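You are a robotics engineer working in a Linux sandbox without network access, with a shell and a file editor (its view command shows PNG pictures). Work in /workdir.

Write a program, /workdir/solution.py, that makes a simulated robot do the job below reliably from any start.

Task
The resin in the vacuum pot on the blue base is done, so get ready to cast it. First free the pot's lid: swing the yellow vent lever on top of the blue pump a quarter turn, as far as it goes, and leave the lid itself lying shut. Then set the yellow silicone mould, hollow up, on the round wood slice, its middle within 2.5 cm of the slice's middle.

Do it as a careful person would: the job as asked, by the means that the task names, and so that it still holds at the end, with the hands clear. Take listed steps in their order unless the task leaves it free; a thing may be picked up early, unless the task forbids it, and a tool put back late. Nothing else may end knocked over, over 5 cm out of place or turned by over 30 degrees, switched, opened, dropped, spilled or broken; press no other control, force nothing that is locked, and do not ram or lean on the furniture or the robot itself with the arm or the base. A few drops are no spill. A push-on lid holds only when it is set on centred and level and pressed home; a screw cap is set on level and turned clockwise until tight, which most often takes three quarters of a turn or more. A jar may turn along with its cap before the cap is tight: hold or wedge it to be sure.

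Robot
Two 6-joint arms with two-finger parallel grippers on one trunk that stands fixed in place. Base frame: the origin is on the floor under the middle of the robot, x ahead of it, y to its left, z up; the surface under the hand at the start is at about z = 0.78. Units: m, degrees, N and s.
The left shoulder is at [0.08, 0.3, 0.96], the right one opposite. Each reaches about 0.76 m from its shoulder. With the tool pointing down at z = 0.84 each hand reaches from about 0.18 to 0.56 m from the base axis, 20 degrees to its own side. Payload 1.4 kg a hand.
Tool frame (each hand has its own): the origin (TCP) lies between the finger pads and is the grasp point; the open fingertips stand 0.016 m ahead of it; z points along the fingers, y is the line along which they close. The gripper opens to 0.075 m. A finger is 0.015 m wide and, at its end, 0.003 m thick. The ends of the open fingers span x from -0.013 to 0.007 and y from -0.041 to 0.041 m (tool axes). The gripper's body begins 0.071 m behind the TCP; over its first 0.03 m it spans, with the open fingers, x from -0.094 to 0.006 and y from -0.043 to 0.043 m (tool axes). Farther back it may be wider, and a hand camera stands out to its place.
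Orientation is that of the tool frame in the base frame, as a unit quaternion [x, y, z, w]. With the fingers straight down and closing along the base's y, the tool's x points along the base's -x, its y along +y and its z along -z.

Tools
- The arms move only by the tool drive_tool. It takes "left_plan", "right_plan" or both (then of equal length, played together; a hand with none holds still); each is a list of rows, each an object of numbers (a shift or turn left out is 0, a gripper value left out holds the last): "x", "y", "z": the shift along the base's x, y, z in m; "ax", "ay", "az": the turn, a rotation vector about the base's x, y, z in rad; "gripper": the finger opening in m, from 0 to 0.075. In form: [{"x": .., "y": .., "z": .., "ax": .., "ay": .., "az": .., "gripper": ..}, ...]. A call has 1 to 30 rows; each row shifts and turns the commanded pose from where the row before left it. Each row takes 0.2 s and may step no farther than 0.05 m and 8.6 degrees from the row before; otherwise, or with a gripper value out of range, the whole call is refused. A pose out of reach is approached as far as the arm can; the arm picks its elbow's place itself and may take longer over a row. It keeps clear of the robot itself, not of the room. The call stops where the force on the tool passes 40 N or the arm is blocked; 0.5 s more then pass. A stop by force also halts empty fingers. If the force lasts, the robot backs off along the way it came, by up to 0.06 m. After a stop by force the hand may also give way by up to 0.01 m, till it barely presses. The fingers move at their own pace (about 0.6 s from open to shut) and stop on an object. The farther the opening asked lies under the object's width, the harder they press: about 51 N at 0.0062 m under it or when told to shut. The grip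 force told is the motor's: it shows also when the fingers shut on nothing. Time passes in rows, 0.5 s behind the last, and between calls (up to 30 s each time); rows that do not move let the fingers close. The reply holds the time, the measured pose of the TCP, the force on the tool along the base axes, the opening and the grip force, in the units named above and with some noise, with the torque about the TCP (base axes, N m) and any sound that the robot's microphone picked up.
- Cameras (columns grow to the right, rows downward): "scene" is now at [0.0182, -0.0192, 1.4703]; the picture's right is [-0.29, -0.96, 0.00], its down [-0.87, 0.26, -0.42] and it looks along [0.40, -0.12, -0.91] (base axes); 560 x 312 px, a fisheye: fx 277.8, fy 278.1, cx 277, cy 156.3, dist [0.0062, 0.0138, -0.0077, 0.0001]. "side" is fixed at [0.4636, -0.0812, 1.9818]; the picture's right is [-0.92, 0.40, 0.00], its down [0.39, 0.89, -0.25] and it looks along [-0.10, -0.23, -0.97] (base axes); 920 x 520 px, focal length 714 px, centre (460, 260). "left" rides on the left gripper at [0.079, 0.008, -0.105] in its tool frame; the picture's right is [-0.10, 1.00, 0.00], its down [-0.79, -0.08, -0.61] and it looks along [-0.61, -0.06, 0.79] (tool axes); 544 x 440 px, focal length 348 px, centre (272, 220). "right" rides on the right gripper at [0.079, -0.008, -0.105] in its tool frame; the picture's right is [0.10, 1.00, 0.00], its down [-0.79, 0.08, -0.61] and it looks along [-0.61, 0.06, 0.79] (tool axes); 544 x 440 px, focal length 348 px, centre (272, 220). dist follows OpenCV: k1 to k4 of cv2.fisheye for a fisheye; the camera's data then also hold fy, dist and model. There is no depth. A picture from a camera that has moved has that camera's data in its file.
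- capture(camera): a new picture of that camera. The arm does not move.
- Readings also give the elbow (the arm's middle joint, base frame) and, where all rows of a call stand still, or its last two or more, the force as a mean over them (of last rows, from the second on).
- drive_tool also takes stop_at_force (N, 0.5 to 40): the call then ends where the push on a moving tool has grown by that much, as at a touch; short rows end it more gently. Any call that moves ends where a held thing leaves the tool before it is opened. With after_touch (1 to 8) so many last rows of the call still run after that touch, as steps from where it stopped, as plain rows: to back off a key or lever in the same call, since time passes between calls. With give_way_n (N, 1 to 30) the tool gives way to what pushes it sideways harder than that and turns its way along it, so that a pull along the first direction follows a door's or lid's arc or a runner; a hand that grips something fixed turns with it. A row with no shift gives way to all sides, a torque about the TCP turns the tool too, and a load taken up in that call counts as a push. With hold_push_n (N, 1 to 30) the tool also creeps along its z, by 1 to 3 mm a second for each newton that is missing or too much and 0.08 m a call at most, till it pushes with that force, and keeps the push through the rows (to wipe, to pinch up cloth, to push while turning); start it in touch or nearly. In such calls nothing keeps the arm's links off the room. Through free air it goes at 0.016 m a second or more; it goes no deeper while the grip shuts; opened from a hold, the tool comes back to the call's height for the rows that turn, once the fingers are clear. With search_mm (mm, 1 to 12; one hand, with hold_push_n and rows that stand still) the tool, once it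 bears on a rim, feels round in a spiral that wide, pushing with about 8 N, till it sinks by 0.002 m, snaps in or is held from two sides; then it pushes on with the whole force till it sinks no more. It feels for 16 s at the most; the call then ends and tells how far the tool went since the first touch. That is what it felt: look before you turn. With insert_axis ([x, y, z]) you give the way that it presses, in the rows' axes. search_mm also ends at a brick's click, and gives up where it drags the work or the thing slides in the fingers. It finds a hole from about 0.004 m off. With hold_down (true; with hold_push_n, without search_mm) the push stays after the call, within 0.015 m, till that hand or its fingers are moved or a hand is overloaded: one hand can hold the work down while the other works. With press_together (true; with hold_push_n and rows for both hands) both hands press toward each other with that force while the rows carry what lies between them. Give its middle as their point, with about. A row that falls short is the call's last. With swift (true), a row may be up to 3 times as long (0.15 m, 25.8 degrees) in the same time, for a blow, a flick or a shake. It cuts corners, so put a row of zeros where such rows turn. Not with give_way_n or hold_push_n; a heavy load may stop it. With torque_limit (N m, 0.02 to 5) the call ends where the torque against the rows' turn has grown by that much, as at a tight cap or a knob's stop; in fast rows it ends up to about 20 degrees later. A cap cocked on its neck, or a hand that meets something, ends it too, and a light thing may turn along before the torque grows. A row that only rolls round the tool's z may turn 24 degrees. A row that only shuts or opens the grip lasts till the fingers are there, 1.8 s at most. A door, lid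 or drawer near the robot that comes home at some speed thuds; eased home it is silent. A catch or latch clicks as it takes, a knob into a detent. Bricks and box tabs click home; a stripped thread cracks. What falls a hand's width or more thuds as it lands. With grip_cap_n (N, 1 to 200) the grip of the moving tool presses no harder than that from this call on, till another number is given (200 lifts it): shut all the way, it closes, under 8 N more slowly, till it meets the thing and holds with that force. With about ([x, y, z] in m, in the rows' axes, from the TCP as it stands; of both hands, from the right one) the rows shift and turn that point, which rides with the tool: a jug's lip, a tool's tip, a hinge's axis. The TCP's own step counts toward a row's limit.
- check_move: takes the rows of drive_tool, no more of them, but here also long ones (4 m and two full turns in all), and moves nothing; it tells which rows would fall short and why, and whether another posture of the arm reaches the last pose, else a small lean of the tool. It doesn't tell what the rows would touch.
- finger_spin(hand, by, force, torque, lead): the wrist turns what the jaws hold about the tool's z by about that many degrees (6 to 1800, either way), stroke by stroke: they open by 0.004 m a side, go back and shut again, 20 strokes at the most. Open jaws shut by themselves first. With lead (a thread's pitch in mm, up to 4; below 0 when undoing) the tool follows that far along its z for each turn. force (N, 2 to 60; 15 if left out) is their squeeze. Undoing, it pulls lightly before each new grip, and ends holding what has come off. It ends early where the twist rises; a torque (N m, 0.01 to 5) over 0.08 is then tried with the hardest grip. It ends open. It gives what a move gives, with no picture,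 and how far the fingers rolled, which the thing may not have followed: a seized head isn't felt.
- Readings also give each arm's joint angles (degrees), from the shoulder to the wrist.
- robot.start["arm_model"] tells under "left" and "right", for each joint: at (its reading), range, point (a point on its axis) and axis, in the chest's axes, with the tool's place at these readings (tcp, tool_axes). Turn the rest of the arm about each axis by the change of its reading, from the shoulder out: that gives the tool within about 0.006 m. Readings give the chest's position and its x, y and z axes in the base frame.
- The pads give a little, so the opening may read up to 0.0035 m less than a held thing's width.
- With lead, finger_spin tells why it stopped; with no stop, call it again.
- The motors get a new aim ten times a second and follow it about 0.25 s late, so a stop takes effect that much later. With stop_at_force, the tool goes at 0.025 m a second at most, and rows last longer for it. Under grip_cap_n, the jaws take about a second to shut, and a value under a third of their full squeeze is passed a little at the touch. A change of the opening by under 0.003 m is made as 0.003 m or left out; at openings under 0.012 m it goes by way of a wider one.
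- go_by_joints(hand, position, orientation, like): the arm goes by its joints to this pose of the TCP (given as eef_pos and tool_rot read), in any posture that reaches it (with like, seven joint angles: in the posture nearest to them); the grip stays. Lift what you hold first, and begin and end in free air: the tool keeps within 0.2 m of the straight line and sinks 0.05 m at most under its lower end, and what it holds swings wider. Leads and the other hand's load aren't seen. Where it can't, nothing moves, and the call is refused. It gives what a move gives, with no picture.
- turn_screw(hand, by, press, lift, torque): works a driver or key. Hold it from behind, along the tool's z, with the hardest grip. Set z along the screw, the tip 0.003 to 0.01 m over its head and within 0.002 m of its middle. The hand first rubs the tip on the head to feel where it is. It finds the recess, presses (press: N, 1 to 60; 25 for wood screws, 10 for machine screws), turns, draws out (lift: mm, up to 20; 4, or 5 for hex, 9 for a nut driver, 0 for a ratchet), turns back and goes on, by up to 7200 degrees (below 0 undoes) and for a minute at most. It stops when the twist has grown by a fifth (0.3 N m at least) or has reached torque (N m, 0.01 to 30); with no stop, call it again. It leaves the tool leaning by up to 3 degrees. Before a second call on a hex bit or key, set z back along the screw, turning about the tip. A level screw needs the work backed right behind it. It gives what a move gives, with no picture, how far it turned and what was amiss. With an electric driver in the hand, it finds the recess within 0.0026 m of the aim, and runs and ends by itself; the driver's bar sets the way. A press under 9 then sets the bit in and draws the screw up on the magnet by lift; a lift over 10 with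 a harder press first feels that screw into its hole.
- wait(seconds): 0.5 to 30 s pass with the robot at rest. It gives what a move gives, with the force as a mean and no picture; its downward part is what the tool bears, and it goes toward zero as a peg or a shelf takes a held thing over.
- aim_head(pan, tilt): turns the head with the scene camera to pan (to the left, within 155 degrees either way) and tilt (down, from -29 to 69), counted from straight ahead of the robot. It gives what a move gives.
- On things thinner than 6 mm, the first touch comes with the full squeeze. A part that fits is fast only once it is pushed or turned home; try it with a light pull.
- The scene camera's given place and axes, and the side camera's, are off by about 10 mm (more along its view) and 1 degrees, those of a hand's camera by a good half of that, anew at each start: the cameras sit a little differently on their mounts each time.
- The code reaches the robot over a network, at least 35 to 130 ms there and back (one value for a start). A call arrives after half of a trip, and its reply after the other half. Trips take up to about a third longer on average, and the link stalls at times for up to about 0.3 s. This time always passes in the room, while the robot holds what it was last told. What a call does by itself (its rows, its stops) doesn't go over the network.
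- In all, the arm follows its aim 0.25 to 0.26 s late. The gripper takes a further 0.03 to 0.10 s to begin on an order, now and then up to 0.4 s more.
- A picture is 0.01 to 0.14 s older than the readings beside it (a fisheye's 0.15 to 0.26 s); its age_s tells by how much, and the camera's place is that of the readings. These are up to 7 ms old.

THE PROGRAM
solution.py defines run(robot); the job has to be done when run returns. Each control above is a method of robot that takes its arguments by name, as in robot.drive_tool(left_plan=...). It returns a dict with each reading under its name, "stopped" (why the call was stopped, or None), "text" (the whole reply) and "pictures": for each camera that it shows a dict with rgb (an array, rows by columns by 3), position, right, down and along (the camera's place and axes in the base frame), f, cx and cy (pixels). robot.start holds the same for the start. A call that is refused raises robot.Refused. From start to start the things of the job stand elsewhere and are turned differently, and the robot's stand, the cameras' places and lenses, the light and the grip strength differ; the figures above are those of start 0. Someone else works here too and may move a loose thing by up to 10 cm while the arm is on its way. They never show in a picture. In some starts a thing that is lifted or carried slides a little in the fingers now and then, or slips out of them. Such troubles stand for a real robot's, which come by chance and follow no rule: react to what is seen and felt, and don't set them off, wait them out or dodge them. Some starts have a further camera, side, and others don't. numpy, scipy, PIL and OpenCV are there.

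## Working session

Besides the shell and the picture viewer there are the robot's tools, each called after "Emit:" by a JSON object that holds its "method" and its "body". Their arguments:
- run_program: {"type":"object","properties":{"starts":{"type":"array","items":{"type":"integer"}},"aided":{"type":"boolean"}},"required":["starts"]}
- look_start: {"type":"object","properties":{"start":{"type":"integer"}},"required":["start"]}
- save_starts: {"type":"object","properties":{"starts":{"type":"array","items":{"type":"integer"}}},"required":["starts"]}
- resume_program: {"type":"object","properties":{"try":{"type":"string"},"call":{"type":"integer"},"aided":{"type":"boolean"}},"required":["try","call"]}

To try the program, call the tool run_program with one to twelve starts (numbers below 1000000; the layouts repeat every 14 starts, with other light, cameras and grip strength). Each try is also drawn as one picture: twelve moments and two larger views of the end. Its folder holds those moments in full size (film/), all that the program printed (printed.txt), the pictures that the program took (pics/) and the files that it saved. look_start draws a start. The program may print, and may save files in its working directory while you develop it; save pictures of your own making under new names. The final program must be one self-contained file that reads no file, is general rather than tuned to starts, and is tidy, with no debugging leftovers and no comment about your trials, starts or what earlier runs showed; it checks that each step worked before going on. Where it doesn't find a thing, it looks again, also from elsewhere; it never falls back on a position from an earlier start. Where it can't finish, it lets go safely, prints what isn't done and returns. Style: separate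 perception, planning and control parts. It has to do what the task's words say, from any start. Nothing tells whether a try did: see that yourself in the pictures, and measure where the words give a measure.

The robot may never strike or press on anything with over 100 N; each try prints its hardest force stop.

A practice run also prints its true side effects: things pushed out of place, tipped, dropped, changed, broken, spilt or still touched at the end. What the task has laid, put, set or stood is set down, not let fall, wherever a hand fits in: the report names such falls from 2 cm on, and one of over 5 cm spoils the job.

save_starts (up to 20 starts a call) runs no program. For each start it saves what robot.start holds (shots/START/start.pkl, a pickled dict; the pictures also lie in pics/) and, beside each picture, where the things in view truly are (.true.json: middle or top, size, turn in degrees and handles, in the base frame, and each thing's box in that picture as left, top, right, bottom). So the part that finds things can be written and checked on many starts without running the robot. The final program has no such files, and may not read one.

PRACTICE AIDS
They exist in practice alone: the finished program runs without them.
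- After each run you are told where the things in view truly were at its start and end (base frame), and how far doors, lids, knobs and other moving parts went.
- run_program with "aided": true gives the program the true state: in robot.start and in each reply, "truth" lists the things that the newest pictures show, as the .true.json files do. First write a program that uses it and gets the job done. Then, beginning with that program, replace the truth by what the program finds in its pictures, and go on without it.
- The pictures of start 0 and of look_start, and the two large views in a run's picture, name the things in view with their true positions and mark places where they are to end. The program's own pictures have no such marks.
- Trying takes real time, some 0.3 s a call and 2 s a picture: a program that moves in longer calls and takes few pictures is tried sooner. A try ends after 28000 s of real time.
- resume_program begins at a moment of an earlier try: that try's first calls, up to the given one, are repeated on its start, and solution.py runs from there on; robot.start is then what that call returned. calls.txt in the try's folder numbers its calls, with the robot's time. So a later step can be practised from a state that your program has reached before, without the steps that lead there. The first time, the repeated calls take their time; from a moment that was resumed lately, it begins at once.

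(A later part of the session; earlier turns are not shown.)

Emit:
{"method": "run_program", "body": {"starts": [0,1,3,7,10,11,12,13], "aided": true}}

```text
start 0: the program ran to its end; ended at 141 s after 97 calls; force stops 0; side effects: none; picture: runs/021_start0/film.png
truly, at the start (base frame, m): vent valve middle [0.569, -0.562, 0.959], turned to 0.0 degrees (shut 0.0, open 90.0); yellow silicone mould middle [0.374, -0.099, 0.788], turned -60.0 degrees; large wood slice face top [0.39, -0.237, 0.794], turned 168.0 degrees; rusty nail middle [0.157, -0.695, 0.785], turned -118.0 degrees; kitchen scale tare button middle [0.236, -0.544, 0.799], slid to -0.0 (shut 0.0, open 0.002); rusty nail middle [0.202, -0.742, 0.785], turned -90.0 degrees; big rusty nail middle [0.088, -0.698, 0.786], turned -142.0 degrees; kitchen scale middle [0.337, -0.563, 0.789], turned -133.0 degrees; dry piece of bark middle [0.172, -0.792, 0.786], turned -135.0 degrees; compass middle [0.08, -0.764, 0.79], turned -118.0 degrees; wooden stirring stick middle [0.344, -0.879, 0.784], turned -49.0 degrees; foam brush middle [0.06, -0.915, 0.79], turned -166.0 degrees; wooden stirring stick middle [0.331, -0.892, 0.784], turned -44.0 degrees; wooden stirring stick middle [0.317, -0.906, 0.784], turned -39.0 degrees; resin-coated bark middle [-0.033, -0.861, 0.787], turned -135.0 degrees; vacuum pump switch middle [0.535, -0.504, 0.838], turned to -14.0 degrees (shut -14.0, open 14.0)
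truly, at the end (base frame, m): vent valve middle [0.569, -0.562, 0.959], turned to 0.0 degrees (shut 0.0, open 90.0); yellow silicone mould middle [0.386, -0.238, 0.802], turned -76.0 degrees; large wood slice face top [0.39, -0.237, 0.794], turned 168.0 degrees; kitchen scale tare button middle [0.236, -0.544, 0.799], slid to -0.0 (shut 0.0, open 0.002); rusty nail middle [0.157, -0.695, 0.785], turned -118.0 degrees; big rusty nail middle [0.088, -0.698, 0.786], turned -142.0 degrees; kitchen scale middle [0.337, -0.563, 0.789], turned -133.0 degrees; rusty nail middle [0.202, -0.742, 0.785], turned -90.0 degrees; rusty nail middle [0.066, -0.723, 0.785], turned -11.0 degrees; big rusty nail middle [0.039, -0.717, 0.786], turned 79.0 degrees; rusty nail middle [0.07, -0.754, 0.785], turned -162.0 degrees; compass needle middle [0.078, -0.763, 0.792], turned to 0.0 degrees (shut 0.0, open 360.0); compass middle [0.08, -0.764, 0.79], turned -118.0 degrees; dry piece of bark middle [0.172, -0.792, 0.786], turned -135.0 degrees; work lamp arm middle [0.297, -0.882, 1.198], turned to 0.0 degrees (shut 0.0, open -75.0); vacuum pump switch middle [0.535, -0.504, 0.838], turned to -14.0 degrees (shut -14.0, open 14.0)
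truly, parts that move: vent valve turns from 0 (shut) to 90 (open) degrees: 0 at the start, 0 to 0 on the way, 0 at the end; kitchen scale tare button slides from 0 (shut) to 2 (open) mm: -0 at the start, -0 to -0 on the way, -0 at the end; vacuum pump switch turns from -14 (shut) to 14 (open) degrees: -14 at the start, -14 to -14 on the way, -14 at the end; degasser lid turns from 0 (shut) to 100 (open) degrees: -0 at the start, -0 to -0 on the way, -0 at the end; work lamp arm turns from 0 (shut) to -75 (open) degrees: 0 at the start, 0 to 0 on the way, 0 at the end; compass needle turns from 0 (shut) to 360 (open) degrees: 0 at the start, 0 to 0 on the way, 0 at the end
Setback: the hand's camera does not show the mould.
Setback: the mould first had to be drawn to where a hand can take it.
Done: the pot is vented and the mould lies on the slice.

start 1: the program ran to its end; ended at 296 s after 175 calls; force stops 0; side effects: none; picture: runs/021_start1/film.png
truly, at the start (base frame, m): vent valve middle [0.545, 0.7, 0.959], turned to 0.0 degrees (shut 0.0, open 90.0); yellow silicone mould middle [0.381, 0.172, 0.788], turned -136.0 degrees; large wood slice face top [0.294, 0.327, 0.794], turned 138.0 degrees; plastic cup middle [0.368, 0.75, 0.871], turned 0.0 degrees; degasser lid middle [0.368, 0.754, 0.954], turned to -0.0 degrees (shut 0.0, open 100.0); sponge middle [-0.06, 0.63, 0.816]; rough wood slice middle [0.294, 0.327, 0.787], turned -172.0 degrees
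truly, at the end (base frame, m): vent valve middle [0.545, 0.7, 0.959], turned to 0.0 degrees (shut 0.0, open 90.0); yellow silicone mould middle [0.32, 0.279, 0.8], turned -135.0 degrees; large wood slice face top [0.294, 0.327, 0.794], turned 139.0 degrees; degasser lid middle [0.368, 0.754, 0.954], turned to -0.0 degrees (shut 0.0, open 100.0); sponge middle [-0.06, 0.63, 0.816]; plastic cup middle [0.368, 0.75, 0.871], turned 0.0 degrees; rough wood slice middle [0.294, 0.327, 0.787], turned -171.0 degrees; vacuum pump switch middle [0.528, 0.635, 0.838], turned to -14.0 degrees (shut -14.0, open 14.0)
truly, parts that move: vent valve turns from 0 (shut) to 90 (open) degrees: 0 at the start, 0 to 0 on the way, 0 at the end; degasser lid turns from 0 (shut) to 100 (open) degrees: -0 at the start, -0 to -0 on the way, -0 at the end; vacuum pump switch turns from -14 (shut) to 14 (open) degrees: -14 at the start, -14 to -14 on the way, -14 at the end
Setback: the hand's camera does not show the mould.
Setback: the hand's camera does not show the mould.
Setback: the hand's camera does not show the mould.
Setback: the hand's camera does not show the mould.
Setback: the hand's camera does not show the mould.
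Setback: the hand's camera does not show the mould.
Setback: the hand's camera does not show the mould.
Setback: the hand's camera does not show the mould.
Setback: the hand's camera does not show the mould.
Not done: the pot is vented, but the mould is not seen to lie centred on the slice.

start 3: the program ran to its end; ended at 149 s after 102 calls; force stops 0; side effects: none; picture: runs/021_start3/film.png
truly, at the start (base frame, m): vent valve middle [0.75, 0.005, 0.959], turned to 0.0 degrees (shut 0.0, open 90.0); yellow silicone mould middle [0.23, 0.075, 0.788], turned 70.0 degrees; large wood slice face top [0.247, 0.209, 0.794], turned -96.0 degrees; kitchen scale tare button middle [0.441, -0.152, 0.799], slid to -0.0 (shut 0.0, open 0.002); big rusty nail middle [0.506, -0.432, 0.786], turned -97.0 degrees; rusty nail middle [0.553, -0.38, 0.785], turned -73.0 degrees; rough wood slice middle [0.247, 0.209, 0.787], turned -46.0 degrees; rusty nail middle [0.508, -0.465, 0.785], turned 34.0 degrees; big rusty nail middle [0.484, -0.479, 0.786], turned 124.0 degrees; rusty nail middle [0.532, -0.484, 0.785], turned -117.0 degrees; rusty nail middle [0.618, -0.383, 0.785], turned -45.0 degrees; compass middle [0.546, -0.484, 0.79], turned -73.0 degrees; kitchen scale middle [0.525, -0.094, 0.789], turned -88.0 degrees; dry piece of bark middle [0.631, -0.438, 0.786], turned -90.0 degrees; resin-wet nail middle [0.52, -0.629, 0.792], turned -90.0 degrees; resin-wet nail middle [0.515, -0.631, 0.792], turned 91.0 degrees
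truly, at the end (base frame, m): vent valve middle [0.75, 0.005, 0.959], turned to 0.0 degrees (shut 0.0, open 90.0); yellow silicone mould middle [0.25, 0.208, 0.802], turned 141.0 degrees; large wood slice face top [0.247, 0.209, 0.794], turned -96.0 degrees; kitchen scale tare button middle [0.441, -0.152, 0.799], slid to -0.0 (shut 0.0, open 0.002); big rusty nail middle [0.506, -0.432, 0.786], turned -97.0 degrees; rusty nail middle [0.553, -0.38, 0.785], turned -73.0 degrees; rusty nail middle [0.508, -0.465, 0.785], turned 34.0 degrees; big rusty nail middle [0.484, -0.479, 0.786], turned 124.0 degrees; rusty nail middle [0.532, -0.484, 0.785], turned -117.0 degrees; rusty nail middle [0.618, -0.383, 0.785], turned -45.0 degrees; compass middle [0.546, -0.484, 0.79], turned -73.0 degrees; kitchen scale middle [0.525, -0.094, 0.789], turned -88.0 degrees; rough wood slice middle [0.247, 0.209, 0.787], turned -46.0 degrees; dry piece of bark middle [0.631, -0.438, 0.786], turned -90.0 degrees; resin-coated bark middle [0.536, -0.632, 0.787], turned -90.0 degrees; foam brush middle [0.639, -0.604, 0.79], turned -121.0 degrees
truly, parts that move: vent valve turns from 0 (shut) to 90 (open) degrees: 0 at the start, 0 to 0 on the way, 0 at the end; kitchen scale tare button slides from 0 (shut) to 2 (open) mm: -0 at the start, -0 to -0 on the way, -0 at the end
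Setback: the mould has slipped from the fingers.
Setback: the mould first had to be drawn to where a hand can take it.
Done: the pot is vented and the mould lies on the slice.

start 7: the program ran to its end; ended at 172 s after 111 calls; force stops 0; side effects: none; picture: runs/021_start7/film.png
truly, at the start (base frame, m): vent valve middle [0.569, -0.562, 0.959], turned to 0.0 degrees (shut 0.0, open 90.0); yellow silicone mould middle [0.255, -0.141, 0.788], turned -124.0 degrees; large wood slice face top [0.42, -0.194, 0.794], turned -50.0 degrees; rusty nail middle [0.157, -0.695, 0.785], turned -118.0 degrees; kitchen scale tare button middle [0.245, -0.553, 0.799], slid to -0.0 (shut 0.0, open 0.002); rusty nail middle [0.202, -0.742, 0.785], turned -90.0 degrees; dry piece of bark middle [0.172, -0.792, 0.786], turned -135.0 degrees; kitchen scale middle [0.345, -0.571, 0.789], turned -133.0 degrees; compass middle [0.08, -0.764, 0.79], turned -118.0 degrees; foam brush middle [0.06, -0.915, 0.79], turned -166.0 degrees; resin-coated bark middle [-0.033, -0.861, 0.787], turned -135.0 degrees; vacuum pump switch middle [0.535, -0.504, 0.838], turned to -14.0 degrees (shut -14.0, open 14.0); small piece of bark middle [0.201, -1.014, 0.787], turned -155.0 degrees; wooden stirring stick middle [-0.086, -0.928, 0.784], turned -147.0 degrees; work lamp arm middle [0.297, -0.882, 1.198], turned to 0.0 degrees (shut 0.0, open -75.0)
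truly, at the end (base frame, m): vent valve middle [0.569, -0.562, 0.959], turned to 0.0 degrees (shut 0.0, open 90.0); yellow silicone mould middle [0.419, -0.197, 0.802], turned -163.0 degrees; large wood slice face top [0.416, -0.195, 0.794], turned -50.0 degrees; rusty nail middle [0.157, -0.695, 0.785], turned -118.0 degrees; big rusty nail middle [0.088, -0.698, 0.786], turned -142.0 degrees; kitchen scale middle [0.345, -0.571, 0.789], turned -133.0 degrees; rusty nail middle [0.202, -0.742, 0.785], turned -90.0 degrees; rusty nail middle [0.066, -0.723, 0.785], turned -11.0 degrees; big rusty nail middle [0.039, -0.717, 0.786], turned 79.0 degrees; rusty nail middle [0.07, -0.754, 0.785], turned -162.0 degrees; compass needle middle [0.078, -0.763, 0.792], turned to 0.0 degrees (shut 0.0, open 360.0); compass middle [0.08, -0.764, 0.79], turned -118.0 degrees; dry piece of bark middle [0.172, -0.792, 0.786], turned -135.0 degrees; work lamp arm middle [0.297, -0.882, 1.198], turned to 0.0 degrees (shut 0.0, open -75.0); vacuum pump switch middle [0.535, -0.504, 0.838], turned to -14.0 degrees (shut -14.0, open 14.0); foam brush middle [0.06, -0.915, 0.79], turned -166.0 degrees
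truly, parts that move: vent valve turns from 0 (shut) to 90 (open) degrees: 0 at the start, 0 to 0 on the way, 0 at the end; kitchen scale tare button slides from 0 (shut) to 2 (open) mm: -0 at the start, -0 to -0 on the way, -0 at the end; vacuum pump switch turns from -14 (shut) to 14 (open) degrees: -14 at the start, -14 to -14 on the way, -14 at the end; work lamp arm turns from 0 (shut) to -75 (open) degrees: 0 at the start, 0 to 0 on the way, 0 at the end; degasser lid turns from 0 (shut) to 100 (open) degrees: -0 at the start, -0 to -0 on the way, -0 at the end; compass needle turns from 0 (shut) to 360 (open) degrees: 0 at the start, 0 to 0 on the way, 0 at the end
Setback: the mould has slipped from the fingers.
Setback: the mould first had to be drawn to where a hand can take it.
Done: the pot is vented and the mould lies on the slice.

start 10: the program ran to its end; ended at 147 s after 100 calls; force stops 0; side effects: none; picture: runs/021_start10/film.png
truly, at the start (base frame, m): vent valve middle [0.75, 0.055, 0.959], turned to 0.0 degrees (shut 0.0, open 90.0); yellow silicone mould middle [0.231, 0.275, 0.788], turned -137.0 degrees; large wood slice face top [0.394, 0.23, 0.794], turned -148.0 degrees; rough wood slice middle [0.394, 0.23, 0.787], turned -98.0 degrees; big rusty nail middle [0.506, -0.382, 0.786], turned -97.0 degrees; rusty nail middle [0.553, -0.33, 0.785], turned -73.0 degrees; big rusty nail middle [0.484, -0.429, 0.786], turned 124.0 degrees; rusty nail middle [0.508, -0.415, 0.785], turned 34.0 degrees; rusty nail middle [0.532, -0.434, 0.785], turned -117.0 degrees; rusty nail middle [0.618, -0.333, 0.785], turned -45.0 degrees; kitchen scale tare button middle [0.441, -0.073, 0.799], slid to -0.0 (shut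 0.0, open 0.002); dry piece of bark middle [0.631, -0.388, 0.786], turned -90.0 degrees; resin-wet nail middle [0.52, -0.579, 0.792], turned -90.0 degrees; resin-wet nail middle [0.515, -0.581, 0.792], turned 91.0 degrees; kitchen scale middle [0.525, -0.015, 0.789], turned -88.0 degrees; resin-wet nail middle [0.525, -0.584, 0.792], turned 91.0 degrees
truly, at the end (base frame, m): vent valve middle [0.75, 0.055, 0.959], turned to 0.0 degrees (shut 0.0, open 90.0); yellow silicone mould middle [0.395, 0.228, 0.802], turned 163.0 degrees; large wood slice face top [0.394, 0.23, 0.794], turned -148.0 degrees; big rusty nail middle [0.506, -0.382, 0.786], turned -97.0 degrees; rusty nail middle [0.553, -0.33, 0.785], turned -73.0 degrees; big rusty nail middle [0.484, -0.429, 0.786], turned 124.0 degrees; rusty nail middle [0.508, -0.415, 0.785], turned 34.0 degrees; rusty nail middle [0.532, -0.434, 0.785], turned -117.0 degrees; rough wood slice middle [0.394, 0.23, 0.787], turned -98.0 degrees; rusty nail middle [0.618, -0.333, 0.785], turned -45.0 degrees; kitchen scale tare button middle [0.441, -0.073, 0.799], slid to -0.0 (shut 0.0, open 0.002); dry piece of bark middle [0.631, -0.388, 0.786], turned -90.0 degrees; kitchen scale middle [0.525, -0.015, 0.789], turned -88.0 degrees; resin-coated bark middle [0.536, -0.582, 0.787], turned -90.0 degrees; foam brush middle [0.639, -0.554, 0.79], turned -121.0 degrees; wooden stirring stick middle [0.546, -0.667, 0.784], turned -102.0 degrees
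truly, parts that move: vent valve turns from 0 (shut) to 90 (open) degrees: 0 at the start, 0 to 0 on the way, 0 at the end; kitchen scale tare button slides from 0 (shut) to 2 (open) mm: -0 at the start, -0 to -0 on the way, -0 at the end; vacuum pump switch turns from -14 (shut) to 14 (open) degrees: -14 at the start, -14 to -14 on the way, -14 at the end
Setback: the hand's camera does not show the mould.
Setback: the mould first had to be drawn to where a hand can take it.
Done: the pot is vented and the mould lies on the slice.

start 11: the program ran to its end; ended at 170 s after 107 calls; force stops 0; side effects: none; picture: runs/021_start11/film.png
truly, at the start (base frame, m): vent valve middle [0.534, -0.598, 0.959], turned to 0.0 degrees (shut 0.0, open 90.0); yellow silicone mould middle [0.235, -0.183, 0.788], turned 152.0 degrees; large wood slice face top [0.359, -0.261, 0.794], turned -130.0 degrees; kitchen scale tare button middle [0.196, -0.575, 0.799], slid to -0.0 (shut 0.0, open 0.002); kitchen scale middle [0.296, -0.593, 0.789], turned -133.0 degrees; rusty nail middle [0.122, -0.73, 0.785], turned -118.0 degrees; rusty nail middle [0.166, -0.778, 0.785], turned -90.0 degrees; big rusty nail middle [0.052, -0.733, 0.786], turned -142.0 degrees; dry piece of bark middle [0.137, -0.827, 0.786], turned -135.0 degrees; rusty nail middle [0.031, -0.759, 0.785], turned -11.0 degrees; compass middle [0.044, -0.799, 0.79], turned -118.0 degrees; big rusty nail middle [0.003, -0.752, 0.786], turned 79.0 degrees; wooden stirring stick middle [0.309, -0.914, 0.784], turned -49.0 degrees; vacuum pump switch middle [0.5, -0.54, 0.838], turned to -14.0 degrees (shut -14.0, open 14.0); wooden stirring stick middle [0.296, -0.928, 0.784], turned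 -44.0 degrees; wooden stirring stick middle [0.282, -0.941, 0.784], turned -39.0 degrees
truly, at the end (base frame, m): vent valve middle [0.534, -0.598, 0.959], turned to 0.0 degrees (shut 0.0, open 90.0); yellow silicone mould middle [0.357, -0.256, 0.802], turned -166.0 degrees; large wood slice face top [0.359, -0.261, 0.794], turned -130.0 degrees; kitchen scale tare button middle [0.196, -0.575, 0.799], slid to -0.0 (shut 0.0, open 0.002); kitchen scale middle [0.296, -0.593, 0.789], turned -133.0 degrees; rusty nail middle [0.122, -0.73, 0.785], turned -118.0 degrees; big rusty nail middle [0.052, -0.733, 0.786], turned -142.0 degrees; rusty nail middle [0.166, -0.778, 0.785], turned -90.0 degrees; rusty nail middle [0.031, -0.759, 0.785], turned -11.0 degrees; big rusty nail middle [0.003, -0.752, 0.786], turned 79.0 degrees; rusty nail middle [0.034, -0.789, 0.785], turned -162.0 degrees; compass needle middle [0.042, -0.798, 0.792], turned to 0.0 degrees (shut 0.0, open 360.0); compass middle [0.044, -0.799, 0.79], turned -118.0 degrees; dry piece of bark middle [0.137, -0.827, 0.786], turned -135.0 degrees; vacuum pump switch middle [0.5, -0.54, 0.838], turned to -14.0 degrees (shut -14.0, open 14.0); work lamp arm middle [0.262, -0.917, 1.198], turned to 0.0 degrees (shut 0.0, open -75.0)
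truly, parts that move: vent valve turns from 0 (shut) to 90 (open) degrees: 0 at the start, 0 to 0 on the way, 0 at the end; kitchen scale tare button slides from 0 (shut) to 2 (open) mm: -0 at the start, -0 to -0 on the way, -0 at the end; vacuum pump switch turns from -14 (shut) to 14 (open) degrees: -14 at the start, -14 to -14 on the way, -14 at the end; degasser lid turns from 0 (shut) to 100 (open) degrees: -0 at the start, -0 to -0 on the way, -0 at the end; work lamp arm turns from 0 (shut) to -75 (open) degrees: 0 at the start, 0 to 0 on the way, 0 at the end; compass needle turns from 0 (shut) to 360 (open) degrees: 0 at the start, 0 to 0 on the way, 0 at the end
Setback: the mould has slipped from the fingers.
Setback: the mould first had to be drawn to where a hand can take it.
Done: the pot is vented and the mould lies on the slice.

start 12: the program ran to its end; ended at 117 s after 86 calls; force stops 0; side effects: none; picture: runs/021_start12/film.png
truly, at the start (base frame, m): vent valve middle [0.75, 0.055, 0.959], turned to 0.0 degrees (shut 0.0, open 90.0); yellow silicone mould middle [0.302, 0.163, 0.788], turned 162.0 degrees; large wood slice face top [0.415, 0.19, 0.794], turned -140.0 degrees; rough wood slice middle [0.415, 0.19, 0.787], turned -90.0 degrees; big rusty nail middle [0.506, -0.382, 0.786], turned -97.0 degrees; big rusty nail middle [0.484, -0.429, 0.786], turned 124.0 degrees; rusty nail middle [0.553, -0.33, 0.785], turned -73.0 degrees; kitchen scale tare button middle [0.496, -0.168, 0.799], slid to -0.0 (shut 0.0, open 0.002); rusty nail middle [0.508, -0.415, 0.785], turned 34.0 degrees; rusty nail middle [0.532, -0.434, 0.785], turned -117.0 degrees; compass middle [0.546, -0.434, 0.79], turned -73.0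 degrees; rusty nail middle [0.618, -0.333, 0.785], turned -45.0 degrees; dry piece of bark middle [0.631, -0.388, 0.786], turned -90.0 degrees; kitchen scale middle [0.58, -0.11, 0.789], turned -88.0 degrees; resin-wet nail middle [0.52, -0.579, 0.792], turned -90.0 degrees; resin-wet nail middle [0.515, -0.581, 0.792], turned 91.0 degrees
truly, at the end (base frame, m): vent valve middle [0.75, 0.055, 0.959], turned to 0.0 degrees (shut 0.0, open 90.0); yellow silicone mould middle [0.414, 0.19, 0.802], turned 133.0 degrees; large wood slice face top [0.415, 0.19, 0.794], turned -140.0 degrees; big rusty nail middle [0.506, -0.382, 0.786], turned -97.0 degrees; big rusty nail middle [0.484, -0.429, 0.786], turned 124.0 degrees; rusty nail middle [0.553, -0.33, 0.785], turned -73.0 degrees; kitchen scale tare button middle [0.496, -0.168, 0.799], slid to -0.0 (shut 0.0, open 0.002); rusty nail middle [0.508, -0.415, 0.785], turned 34.0 degrees; rusty nail middle [0.532, -0.434, 0.785], turned -117.0 degrees; compass middle [0.546, -0.434, 0.79], turned -73.0 degrees; rusty nail middle [0.618, -0.333, 0.785], turned -45.0 degrees; rough wood slice middle [0.415, 0.19, 0.787], turned -90.0 degrees; dry piece of bark middle [0.631, -0.388, 0.786], turned -90.0 degrees; kitchen scale middle [0.58, -0.11, 0.789], turned -88.0 degrees; resin-coated bark middle [0.536, -0.582, 0.787], turned -90.0 degrees; foam brush middle [0.639, -0.554, 0.79], turned -121.0 degrees
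truly, parts that move: vent valve turns from 0 (shut) to 90 (open) degrees: 0 at the start, 0 to 0 on the way, 0 at the end; kitchen scale tare button slides from 0 (shut) to 2 (open) mm: -0 at the start, -0 to -0 on the way, -0 at the end; vacuum pump switch turns from -14 (shut) to 14 (open) degrees: -14 at the start, -14 to -14 on the way, -14 at the end
Setback: the mould has slipped from the fingers.
Done: the pot is vented and the mould lies on the slice.

start 13: the program ran to its end; ended at 108 s after 76 calls; force stops 0; side effects: none; picture: runs/021_start13/film.png
truly, at the start (base frame, m): vent valve middle [0.605, -0.527, 0.959], turned to 0.0 degrees (shut 0.0, open 90.0); yellow silicone mould middle [0.475, -0.044, 0.788], turned 99.0 degrees; large wood slice face top [0.356, -0.121, 0.794], turned 108.0 degrees; rusty nail middle [0.193, -0.659, 0.785], turned -118.0 degrees; big rusty nail middle [0.123, -0.663, 0.786], turned -142.0 degrees; rusty nail middle [0.237, -0.707, 0.785], turned -90.0 degrees; compass middle [0.115, -0.729, 0.79], turned -118.0 degrees; kitchen scale tare button middle [0.252, -0.49, 0.799], slid to -0.0 (shut 0.0, open 0.002); dry piece of bark middle [0.207, -0.756, 0.786], turned -135.0 degrees; kitchen scale middle [0.353, -0.508, 0.789], turned -133.0 degrees; foam brush middle [0.096, -0.879, 0.79], turned -166.0 degrees; resin-coated bark middle [0.003, -0.825, 0.787], turned -135.0 degrees; wooden stirring stick middle [0.38, -0.844, 0.784], turned -49.0 degrees; wooden stirring stick middle [-0.05, -0.893, 0.784], turned -147.0 degrees; vacuum pump switch middle [0.571, -0.469, 0.838], turned to -14.0 degrees (shut -14.0, open 14.0); work lamp arm middle [0.333, -0.847, 1.198], turned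 to 0.0 degrees (shut 0.0, open -75.0)
truly, at the end (base frame, m): vent valve middle [0.605, -0.527, 0.959], turned to 0.0 degrees (shut 0.0, open 90.0); yellow silicone mould middle [0.353, -0.115, 0.802], turned 92.0 degrees; large wood slice face top [0.351, -0.114, 0.794], turned 106.0 degrees; rusty nail middle [0.193, -0.659, 0.785], turned -118.0 degrees; big rusty nail middle [0.123, -0.663, 0.786], turned -142.0 degrees; rusty nail middle [0.102, -0.688, 0.785], turned -11.0 degrees; big rusty nail middle [0.074, -0.681, 0.786], turned 79.0 degrees; rusty nail middle [0.237, -0.707, 0.785], turned -90.0 degrees; compass needle middle [0.113, -0.728, 0.792], turned to 0.0 degrees (shut 0.0, open 360.0); rusty nail middle [0.105, -0.719, 0.785], turned -162.0 degrees; compass middle [0.115, -0.729, 0.79], turned -118.0 degrees; kitchen scale middle [0.353, -0.508, 0.789], turned -133.0 degrees; dry piece of bark middle [0.207, -0.756, 0.786], turned -135.0 degrees; resin-wet nail middle [-0.006, -0.812, 0.792], turned -135.0 degrees; resin-wet nail middle [-0.011, -0.811, 0.792], turned 46.0 degrees; resin-wet nail middle [-0.007, -0.82, 0.792], turned 46.0 degrees
truly, parts that move: vent valve turns from 0 (shut) to 90 (open) degrees: 0 at the start, 0 to 0 on the way, 0 at the end; kitchen scale tare button slides from 0 (shut) to 2 (open) mm: -0 at the start, -0 to -0 on the way, -0 at the end; vacuum pump switch turns from -14 (shut) to 14 (open) degrees: -14 at the start, -14 to -14 on the way, -14 at the end; work lamp arm turns from 0 (shut) to -75 (open) degrees: 0 at the start, 0 to 0 on the way, 0 at the end; compass needle turns from 0 (shut) to 360 (open) degrees: 0 at the start, 0 to 0 on the way, 0 at the end
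Setback: the mould has slipped from the fingers.
Done: the pot is vented and the mould lies on the slice.
```

```bash
cd /workdir && python dev/rs.py runs/021_* | sed 's/<\[[0-9]*\] PRINT Setback: /<</g' | cut -c1-800; for r in 0 3 7 10 11; do echo == $r; sed -n '/plan_drag/,$p' runs/021_start$r/log.txt | grep -v ' J ' | cut -c1-150 | head -22; done
```

```text
021_start0 F9 dz0..0 dxy0 P m s PICK 27 85 comfort 1.00 m m m G0.0544 m s m s G0.0664 <[34] FAULT drop 55 t=44.1 lever 0.0 mould [0.379, -0.185, 0.8] -65.0 tilt 24> G0.0 m- m- G0.0746 <<the hand's camera does not show the mould.> m s DRAG [-0.   0.1 -0. ] m m G0.0 G0.075 <<the mould first had to be drawn to where a hand can take it.> m s PICK 10 85 comfort 1.00 m m m G0.0542 m s G0.075 m s <[97] END t=141.4 lever 0.0 mould [0.386, -0.238, 0.802] -76.0 tilt 0>
021_start1 F5 dz0..0 dxy0 P m s PICK 313 85 comfort 1.00 m m m G0.0548 m s m s G0.0656 <[32] FAULT drop 61 t=45.8 lever 0.0 mould [0.321, 0.278, 0.8] -135.0 tilt 17> G0.0 m- m- G0.0751 <<the hand's camera does not show the mould.> m s DRAG [ 0. -0. -0.] m m- m- G0.0751 <<the hand's camera does not show the mould.> m s DRAG [ 0. -0. -0.] m m- m- G0.0751 <<the hand's camera does not show the mould.> m s DRAG [ 0. -0. -0.] m m- m- G0.0751 <<the hand's camera does not show the mould.> m s DRAG [ 0. -0. -0.] m m- m- G0.0751 <<the hand's camera does not show the mould.> m s DRAG [ 0. -0. -0.] m- m- G0.0751 <<the hand's camera does not show the mould.> m s DRAG [ 0. -0. -0.] m m- m- G0.0751 <<the hand's camera does not show the mould.> m s DRAG [ 0. -0. -0.] m m- m- G0.0751 <<the hand's camera do
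021_start10 F7 dz0..0 dxy0 P m s PICK 313 105 comfort 0.64 m m m G0.0542 m s m s G0.0663 <[35] FAULT drop 78 t=47.2 lever 0.0 mould [0.32, 0.251, 0.788] 166.0 tilt 0> G0.0 m- m- G0.0745 <<the hand's camera does not show the mould.> m s DRAG [-0.  0.  0.] m m G0.0 G0.0747 <<the mould first had to be drawn to where a hand can take it.> m s PICK 68 85 comfort 1.00 m m m G0.0542 m s m s G0.075 m s <[100] END t=147.4 lever 0.0 mould [0.395, 0.228, 0.802] 163.0 tilt 0>
021_start11 F5 dz0..0 dxy0 P m s PICK 59 115 comfort 0.59 m m m G0.0544 m s- m s m s G0.0655 <[36] FAULT drop 46 t=50.9 lever 0.0 mould [0.318, -0.23, 0.801] -166.0 tilt 20> G0.0 m G0.0745 <<the mould has slipped from the fingers.> m s DRAG [-0.  0. -0.] m m G0.0 G0.0749 <<the mould first had to be drawn to where a hand can take it.> m s PICK 279 85 comfort 0.59 m m m G0.0547 m s m s G0.0745 m s <[107] END t=170.0 lever 0.0 mould [0.357, -0.256, 0.802] -166.0 tilt 0>
021_start12 F5 dz0..0 dxy0 P m s PICK 69 85 comfort 1.00 m m m m G0.0546 m s m s G0.0665 <[38] FAULT drop 41 t=50.8 lever 0.0 mould [0.375, 0.21, 0.802] 153.0 tilt 0> G0.0 m G0.0745 <<the mould has slipped from the fingers.> m s PICK 61 85 comfort 1.00 m m m G0.0546 m s m s G0.0749 m s <[86] END t=117.0 lever 0.0 mould [0.414, 0.19, 0.802] 133.0 tilt 0>
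021_start13 F10 dz0..0 dxy0 P m s PICK 5 75 comfort 0.62 m m m G0.0544 m s m s G0.0664 <[34] FAULT drop 44 t=46.0 lever 0.0 mould [0.392, -0.096, 0.802] 99.0 tilt 0> G0.0 m G0.0748 <<the mould has slipped from the fingers.> m s PICK -2 85 comfort 1.00 m m m G0.0544 m s m s G0.0745 m s <[76] END t=108.2 lever 0.0 mould [0.353, -0.115, 0.802] 92.0 tilt 0>
021_start3 F11 dz0..0 dxy0 P m s PICK 335 110 comfort 0.59 m m m G0.0545 m s m s G0.0663 <[34] FAULT drop 54 t=47.7 lever 0.0 mould [0.248, 0.154, 0.8] 140.0 tilt 18> G0.0 m G0.0749 <<the mould has slipped from the fingers.> m s DRAG [ 0. -0. -0.] m- m m G0.0 G0.0749 <<the mould first had to be drawn to where a hand can take it.> m s PICK 27 110 comfort 0.83 m m m G0.0541 m s- m s m s G0.075 m s <[102] END t=149.1 lever 0.0 mould [0.25, 0.208, 0.802] 141.0 tilt 0>
021_start7 F13 dz0..0 dxy0 P m s PICK 323 105 comfort 0.70 m m m G0.0546 m s- m s m s m s G0.0665 <[42] FAULT drop 87 t=56.2 lever 0.0 mould [0.335, -0.17, 0.788] -163.0 tilt 0> G0.0 m G0.0746 <<the mould has slipped from the fingers.> m s DRAG [-0.  0.  0.] m m G0.0 G0.075 <<the mould first had to be drawn to where a hand can take it.> m s PICK 103 85 comfort 1.00 m m m G0.0546 m s m s G0.0746 m s <[111] END t=171.5 lever 0.0 mould [0.419, -0.197, 0.802] -163.0 tilt 0>
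== 0
[49] plan_drag Stance(side='right', yaw=np.float64(10.590080461534999), pitch=85, twist=0) ; [-0.   0.1 -0. ]
[52] look right tip [ 376.  -175.9  871.6] q0.88 t=73.2 lever 0.0 mould [0.373, -0.175, 0.796] -73.0 tilt 19
[52] find_mould [ 379.3 -176.1  783.1] yaw 15.1 up [-2.8  0.5]
[52]   tip in mould [-1.1 -0.7 88.5]
[52] shows_hollow True
[54]   settled miss [ 0.1  1.2 -0.7] bias [ 0.   0.  -3.7] F [-1.5 -0.2  0.6] lever 0.0
[56] look right tip [ 376.6 -176.1  816.3] q0.88 t=76.9 lever 0.0 mould [0.373, -0.175, 0.796] -73.0 tilt 19
[56] find_mould [ 377.9 -173.4  783. ] yaw 14.7 up [-2.8  1.5]
[56]   tip in mould [-2.6 -3.5 33.1]
[58]   grip (0.0,) 0.0 F [1.8 0.5 0.4]
[61]   settled miss [-0.4  1.6 -5.5] bias [ 0.   5.  -9.7] F [-1.5 -2.5  8.9] lever 0.0
[66]   grip (0.075,) 0.075 F [-2.1  0.  -2. ]
[67] PRINT Setback: the mould first had to be drawn to where a hand can take it.
[70] find_mould [ 370.6 -139.9  767.7] yaw 9.7 up [ 0.2 -0. ]
[70] find_slice [ 391.7 -234.7  772.8] yaw -0.9 up [ 0.1 -0.2]
[70] plan_pick right ; Aim [ 365.4 -137.4  796.1] 10 85 comfort 1.00
[73] look right tip [ 365.5 -136.8  872.2] q0.88 t=110.5 lever 0.0 mould [0.364, -0.138, 0.788] -76.0 tilt 0
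[73] find_mould [ 367.6 -138.4  781. ] yaw 13.3 up [-0.5 -0.5]
[73]   tip in mould [-2.8  2.8 91. ]
[73] shows_hollow True
[76]   settled miss [0.7 0.2 1.2] bias [-2.4  0.  -5.1] F [ 0.7 -0.4  2.1] lever 0.0
[78] look right tip [ 368.  -139.1  812.9] q0.88 t=114.9 lever 0.0 mould [0.364, -0.138, 0.788] -76.0 tilt 0
== 3
[48] plan_drag Stance(side='left', yaw=np.float64(301.23535700173545), pitch=105, twist=270) ; [ 0. -0. -0.]
[51] look left tip [242.5 149.2 870.6] q0.98 t=76.1 lever 0.0 mould [0.253, 0.145, 0.797] 127.0 tilt 17
[51] find_mould None
[53] look left tip [242.5 149.1 870.6] q0.98 t=77.3 lever 0.0 mould [0.253, 0.145, 0.797] 127.0 tilt 17
[53] find_mould [252.2 149.4 782.9] yaw 29.9 up [ 1.1 -1.7]
[53]   tip in mould [-8.8  9.6 87.9]
[53] shows_hollow True
[55]   settled miss [ 0.7  0.2 -0.5] bias [ 0.   2.4 -2.9] F [ 0.2 -0.5  2.7] lever 0.0
[57] look left tip [254.1 145.  816.3] q0.98 t=81.1 lever 0.0 mould [0.253, 0.145, 0.797] 127.0 tilt 17
[57] find_mould [254.2 149.4 782.3] yaw 28.8 up [ 0.8 -1.3]
[57]   tip in mould [-2.4 -1.  34.6]
[59]   grip (0.0,) 0.0 F [ 0.1 -1.8  0.2]
[61]   settled miss [-0.7  0.6 -7.4] bias [ 0.   2.4 -8.9] F [-0.9 -1.2 10.7] lever 0.0
[66]   grip (0.075,) 0.0749 F [-1.6  0.7 -1.9]
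[67] PRINT Setback: the mould first had to be drawn to where a hand can take it.
[70] find_mould [248.2 117.3 767.2] yaw 27.1 up [0.1 0.1]
[70] find_slice [237.  213.6 773.5] yaw 1.3 up [0.  0.1]
[70] plan_pick left ; Aim [250.9 118.5 794.4] 27 110 comfort 0.83
[73] look left tip [245.7 116.5 871.5] q0.98 t=111.9 lever 0.0 mould [0.257, 0.112, 0.788] 121.0 tilt 0
[73] find_mould [252.4 113.9 782.6] yaw 26.5 up [ 0.8 -0.6]
[73]   tip in mould [-7.4  6.7 89.5]
[73] shows_hollow True
== 7
[57] plan_drag Stance(side='right', yaw=np.float64(108.67573238120423), pitch=85, twist=0) ; [-0.  0.  0.]
[59]   moved 9 miss [-0.9 -0.6 -5.2] F [1.5 0.1 3.3] t=92.5 lever 0.0 mould [0.335, -0.17, 0.788] -163.0 tilt 0
[61] look right tip [ 333.1 -171.9  875.4] q0.87 t=93.6 lever 0.0 mould [0.335, -0.17, 0.788] -163.0 tilt 0
[61] find_mould [ 334.8 -177.6  783.6] yaw 99.6 up [1.  0.4]
[61]   tip in mould [ 3.7  2.  91.5]
[61] shows_hollow True
[63]   settled miss [-1.2 -0.7  0.1] bias [ 0.  -2.5 -4.9] F [-0.9  0.3  1.5] lever 0.0
[65] look right tip [ 337.2 -174.4  816.8] q0.87 t=97.5 lever 0.0 mould [0.335, -0.17, 0.788] -163.0 tilt 0
[65] find_mould [ 335.1 -175.2  783.3] yaw 100.3 up [0.  2.8]
[65]   tip in mould [-3.2 -1.9 33.2]
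[67]   grip (0.0,) 0.0 F [0.6 0.8 1.7]
[68]   settled miss [-2.1  1.4 -0.6] bias [ 0.  -2.5 -4.9] F [ 2.1 -0.4  2.5] lever 0.0
[73]   grip (0.075,) 0.075 F [ 0.8  0.4 -1.4]
[75]   moved 9 miss [ 1.3 -2.8 -0.8] F [ 0.2  2.8 -3.1] t=121.1 lever 0.0 mould [0.318, -0.169, 0.788] -163.0 tilt 0
[75] PRINT Setback: the mould first had to be drawn to where a hand can take it.
[78] find_mould [ 319.1 -175.6  770.4] yaw 103.4 up [ 0.1 -0.1]
[78] find_slice [ 417.6 -197.2  776. ] yaw 0.1 up [ 0.1 -0.1]
[78] plan_pick right ; Aim [ 315.2 -172.7  796.1] 103 85 comfort 1.00
[80]   moved 9 miss [ 0.1 -0.8 -4.8] F [-3.8 -1.4  1.2] t=133.1 lever 0.0 mould [0.318, -0.169, 0.788] -163.0 tilt 0
[82] look right tip [ 314.7 -170.4  874.5] q0.87 t=134.2 lever 0.0 mould [0.318, -0.169, 0.788] -163.0 tilt 0
[82] find_mould [ 318.3 -176.7  784.4] yaw 100.1 up [ 1.6 -0.1]
[82]   tip in mould [ 5.4  4.7 89.8]
== 10
[51] plan_drag Stance(side='left', yaw=np.float64(70.7674777391042), pitch=85, twist=0) ; [-0.  0.  0.]
[54] look left tip [338.9 229.7 874. ] q0.92 t=78.6 lever 0.0 mould [0.32, 0.251, 0.788] 166.0 tilt 0
[54] find_mould [328.1 246.5 781.7] yaw 76.0 up [0.1 2.5]
[54]   tip in mould [-19.5 -15.2  91.1]
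[54] shows_hollow True
[56]   settled miss [ 1.2 -0.6  0.8] bias [-3.1  0.  -3.6] F [ 0.3 -1.5  1.2] lever 0.0
[58] look left tip [327.5 253.  815. ] q0.92 t=82.5 lever 0.0 mould [0.32, 0.251, 0.788] 166.0 tilt 0
[58] find_mould [325.2 249.5 783.1] yaw 75.9 up [-0.4  2.1]
[58]   tip in mould [ 0.8 -1.8 31.7]
[60]   grip (0.0,) 0.0 F [0.5 0.6 0.3]
[61]   settled miss [-0.2  0.  -0.2] bias [-3.1  0.  -3.6] F [-0.3  0.5  1.3] lever 0.0
[66]   grip (0.075,) 0.0747 F [-0.3 -0.3 -1.5]
[67] PRINT Setback: the mould first had to be drawn to where a hand can take it.
[70] find_mould [309.3 239.  767.4] yaw 68.2 up [0.1 0.1]
[70] find_slice [409.  210.7 774.4] yaw -1.2 up [0.1 0.1]
[70] plan_pick left ; Aim [304.7 235.3 796.1] 68 85 comfort 1.00
[73] look left tip [306.8 235.9 874.1] q0.92 t=112.5 lever 0.0 mould [0.29, 0.257, 0.788] 162.0 tilt 0
[73] find_mould [298.5 252.6 781.9] yaw 72.4 up [0.1 2.1]
[73]   tip in mould [-18.6 -13.7  91.3]
[73] shows_hollow True
[75]   settled miss [-0.1 -0.1  0.4] bias [-2.9  2.1 -3.3] F [ 0.8 -0.5  1.4] lever 0.0
[77] look left tip [299.3 258.  815.4] q0.92 t=116.5 lever 0.0 mould [0.29, 0.257, 0.788] 162.0 tilt 0
== 11
[51] plan_drag Stance(side='right', yaw=np.float64(290.76727156561145), pitch=85, twist=210) ; [-0.  0. -0.]
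[53]   moved 9 miss [ 0.4  0.2 -3.9] F [1.1 0.9 1.7] t=85.5 lever 0.0 mould [0.299, -0.229, 0.796] 174.0 tilt 18
[55] look right tip [ 304.9 -247.8  874.1] q0.94 t=86.6 lever 0.0 mould [0.299, -0.229, 0.796] 174.0 tilt 18
[55] find_mould [ 295.7 -231.7  787.7] yaw 81.8 up [-1.3  1.2]
[55]   tip in mould [-14.4 -12.6  85.7]
[55] shows_hollow True
[57]   settled miss [-0.2  0.1 -0.2] bias [ 0.   0.  -4.7] F [ 1.2 -1.7  1.8] lever 0.0
[59] look right tip [ 294.6 -231.8  821.6] q0.94 t=90.6 lever 0.0 mould [0.299, -0.229, 0.796] 174.0 tilt 18
[59] find_mould [ 296.  -227.4  790.5] yaw 82.5 up [-2.6  3.3]
[59]   tip in mould [-4.4  0.2 30.8]
[61]   grip (0.0,) 0.0 F [ 1.5 -1.1  0.5]
[62]   settled miss [-0.1  1.1  0.5] bias [ 0.   0.  -4.7] F [ 0.1 -1.   2.4] lever 0.0
[67]   grip (0.075,) 0.0749 F [ 0.3  0.6 -1.5]
[69]   moved 10 miss [ 1.9 -2.8  1. ] F [ 0.4  2.5 -2.8] t=116.9 lever 0.0 mould [0.261, -0.212, 0.788] -167.0 tilt 0
[69] PRINT Setback: the mould first had to be drawn to where a hand can take it.
[72] find_mould [ 265.8 -227.3  772.3] yaw 99.3 up [ 0.1 -0.1]
[72] find_slice [ 360.  -274.3  777.5] yaw 0.9 up [ 0.  -0.1]
[72] plan_pick right ; Aim [ 263.4 -225.4  796.1] 279 85 comfort 0.59
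[74]   moved 10 miss [ 1.6  0.3 -1.5] F [0.6 0.3 0.4] t=128.6 lever 0.0 mould [0.261, -0.212, 0.788] -167.0 tilt 0
[76] look right tip [ 262.  -227.4  871.7] q0.94 t=129.7 lever 0.0 mould [0.261, -0.212, 0.788] -167.0 tilt 0
[76] find_mould [ 256.1 -212.9  780.2] yaw 101.8 up [1.2 0.1]
[76]   tip in mould [-13.2  -1.   91.3]
```

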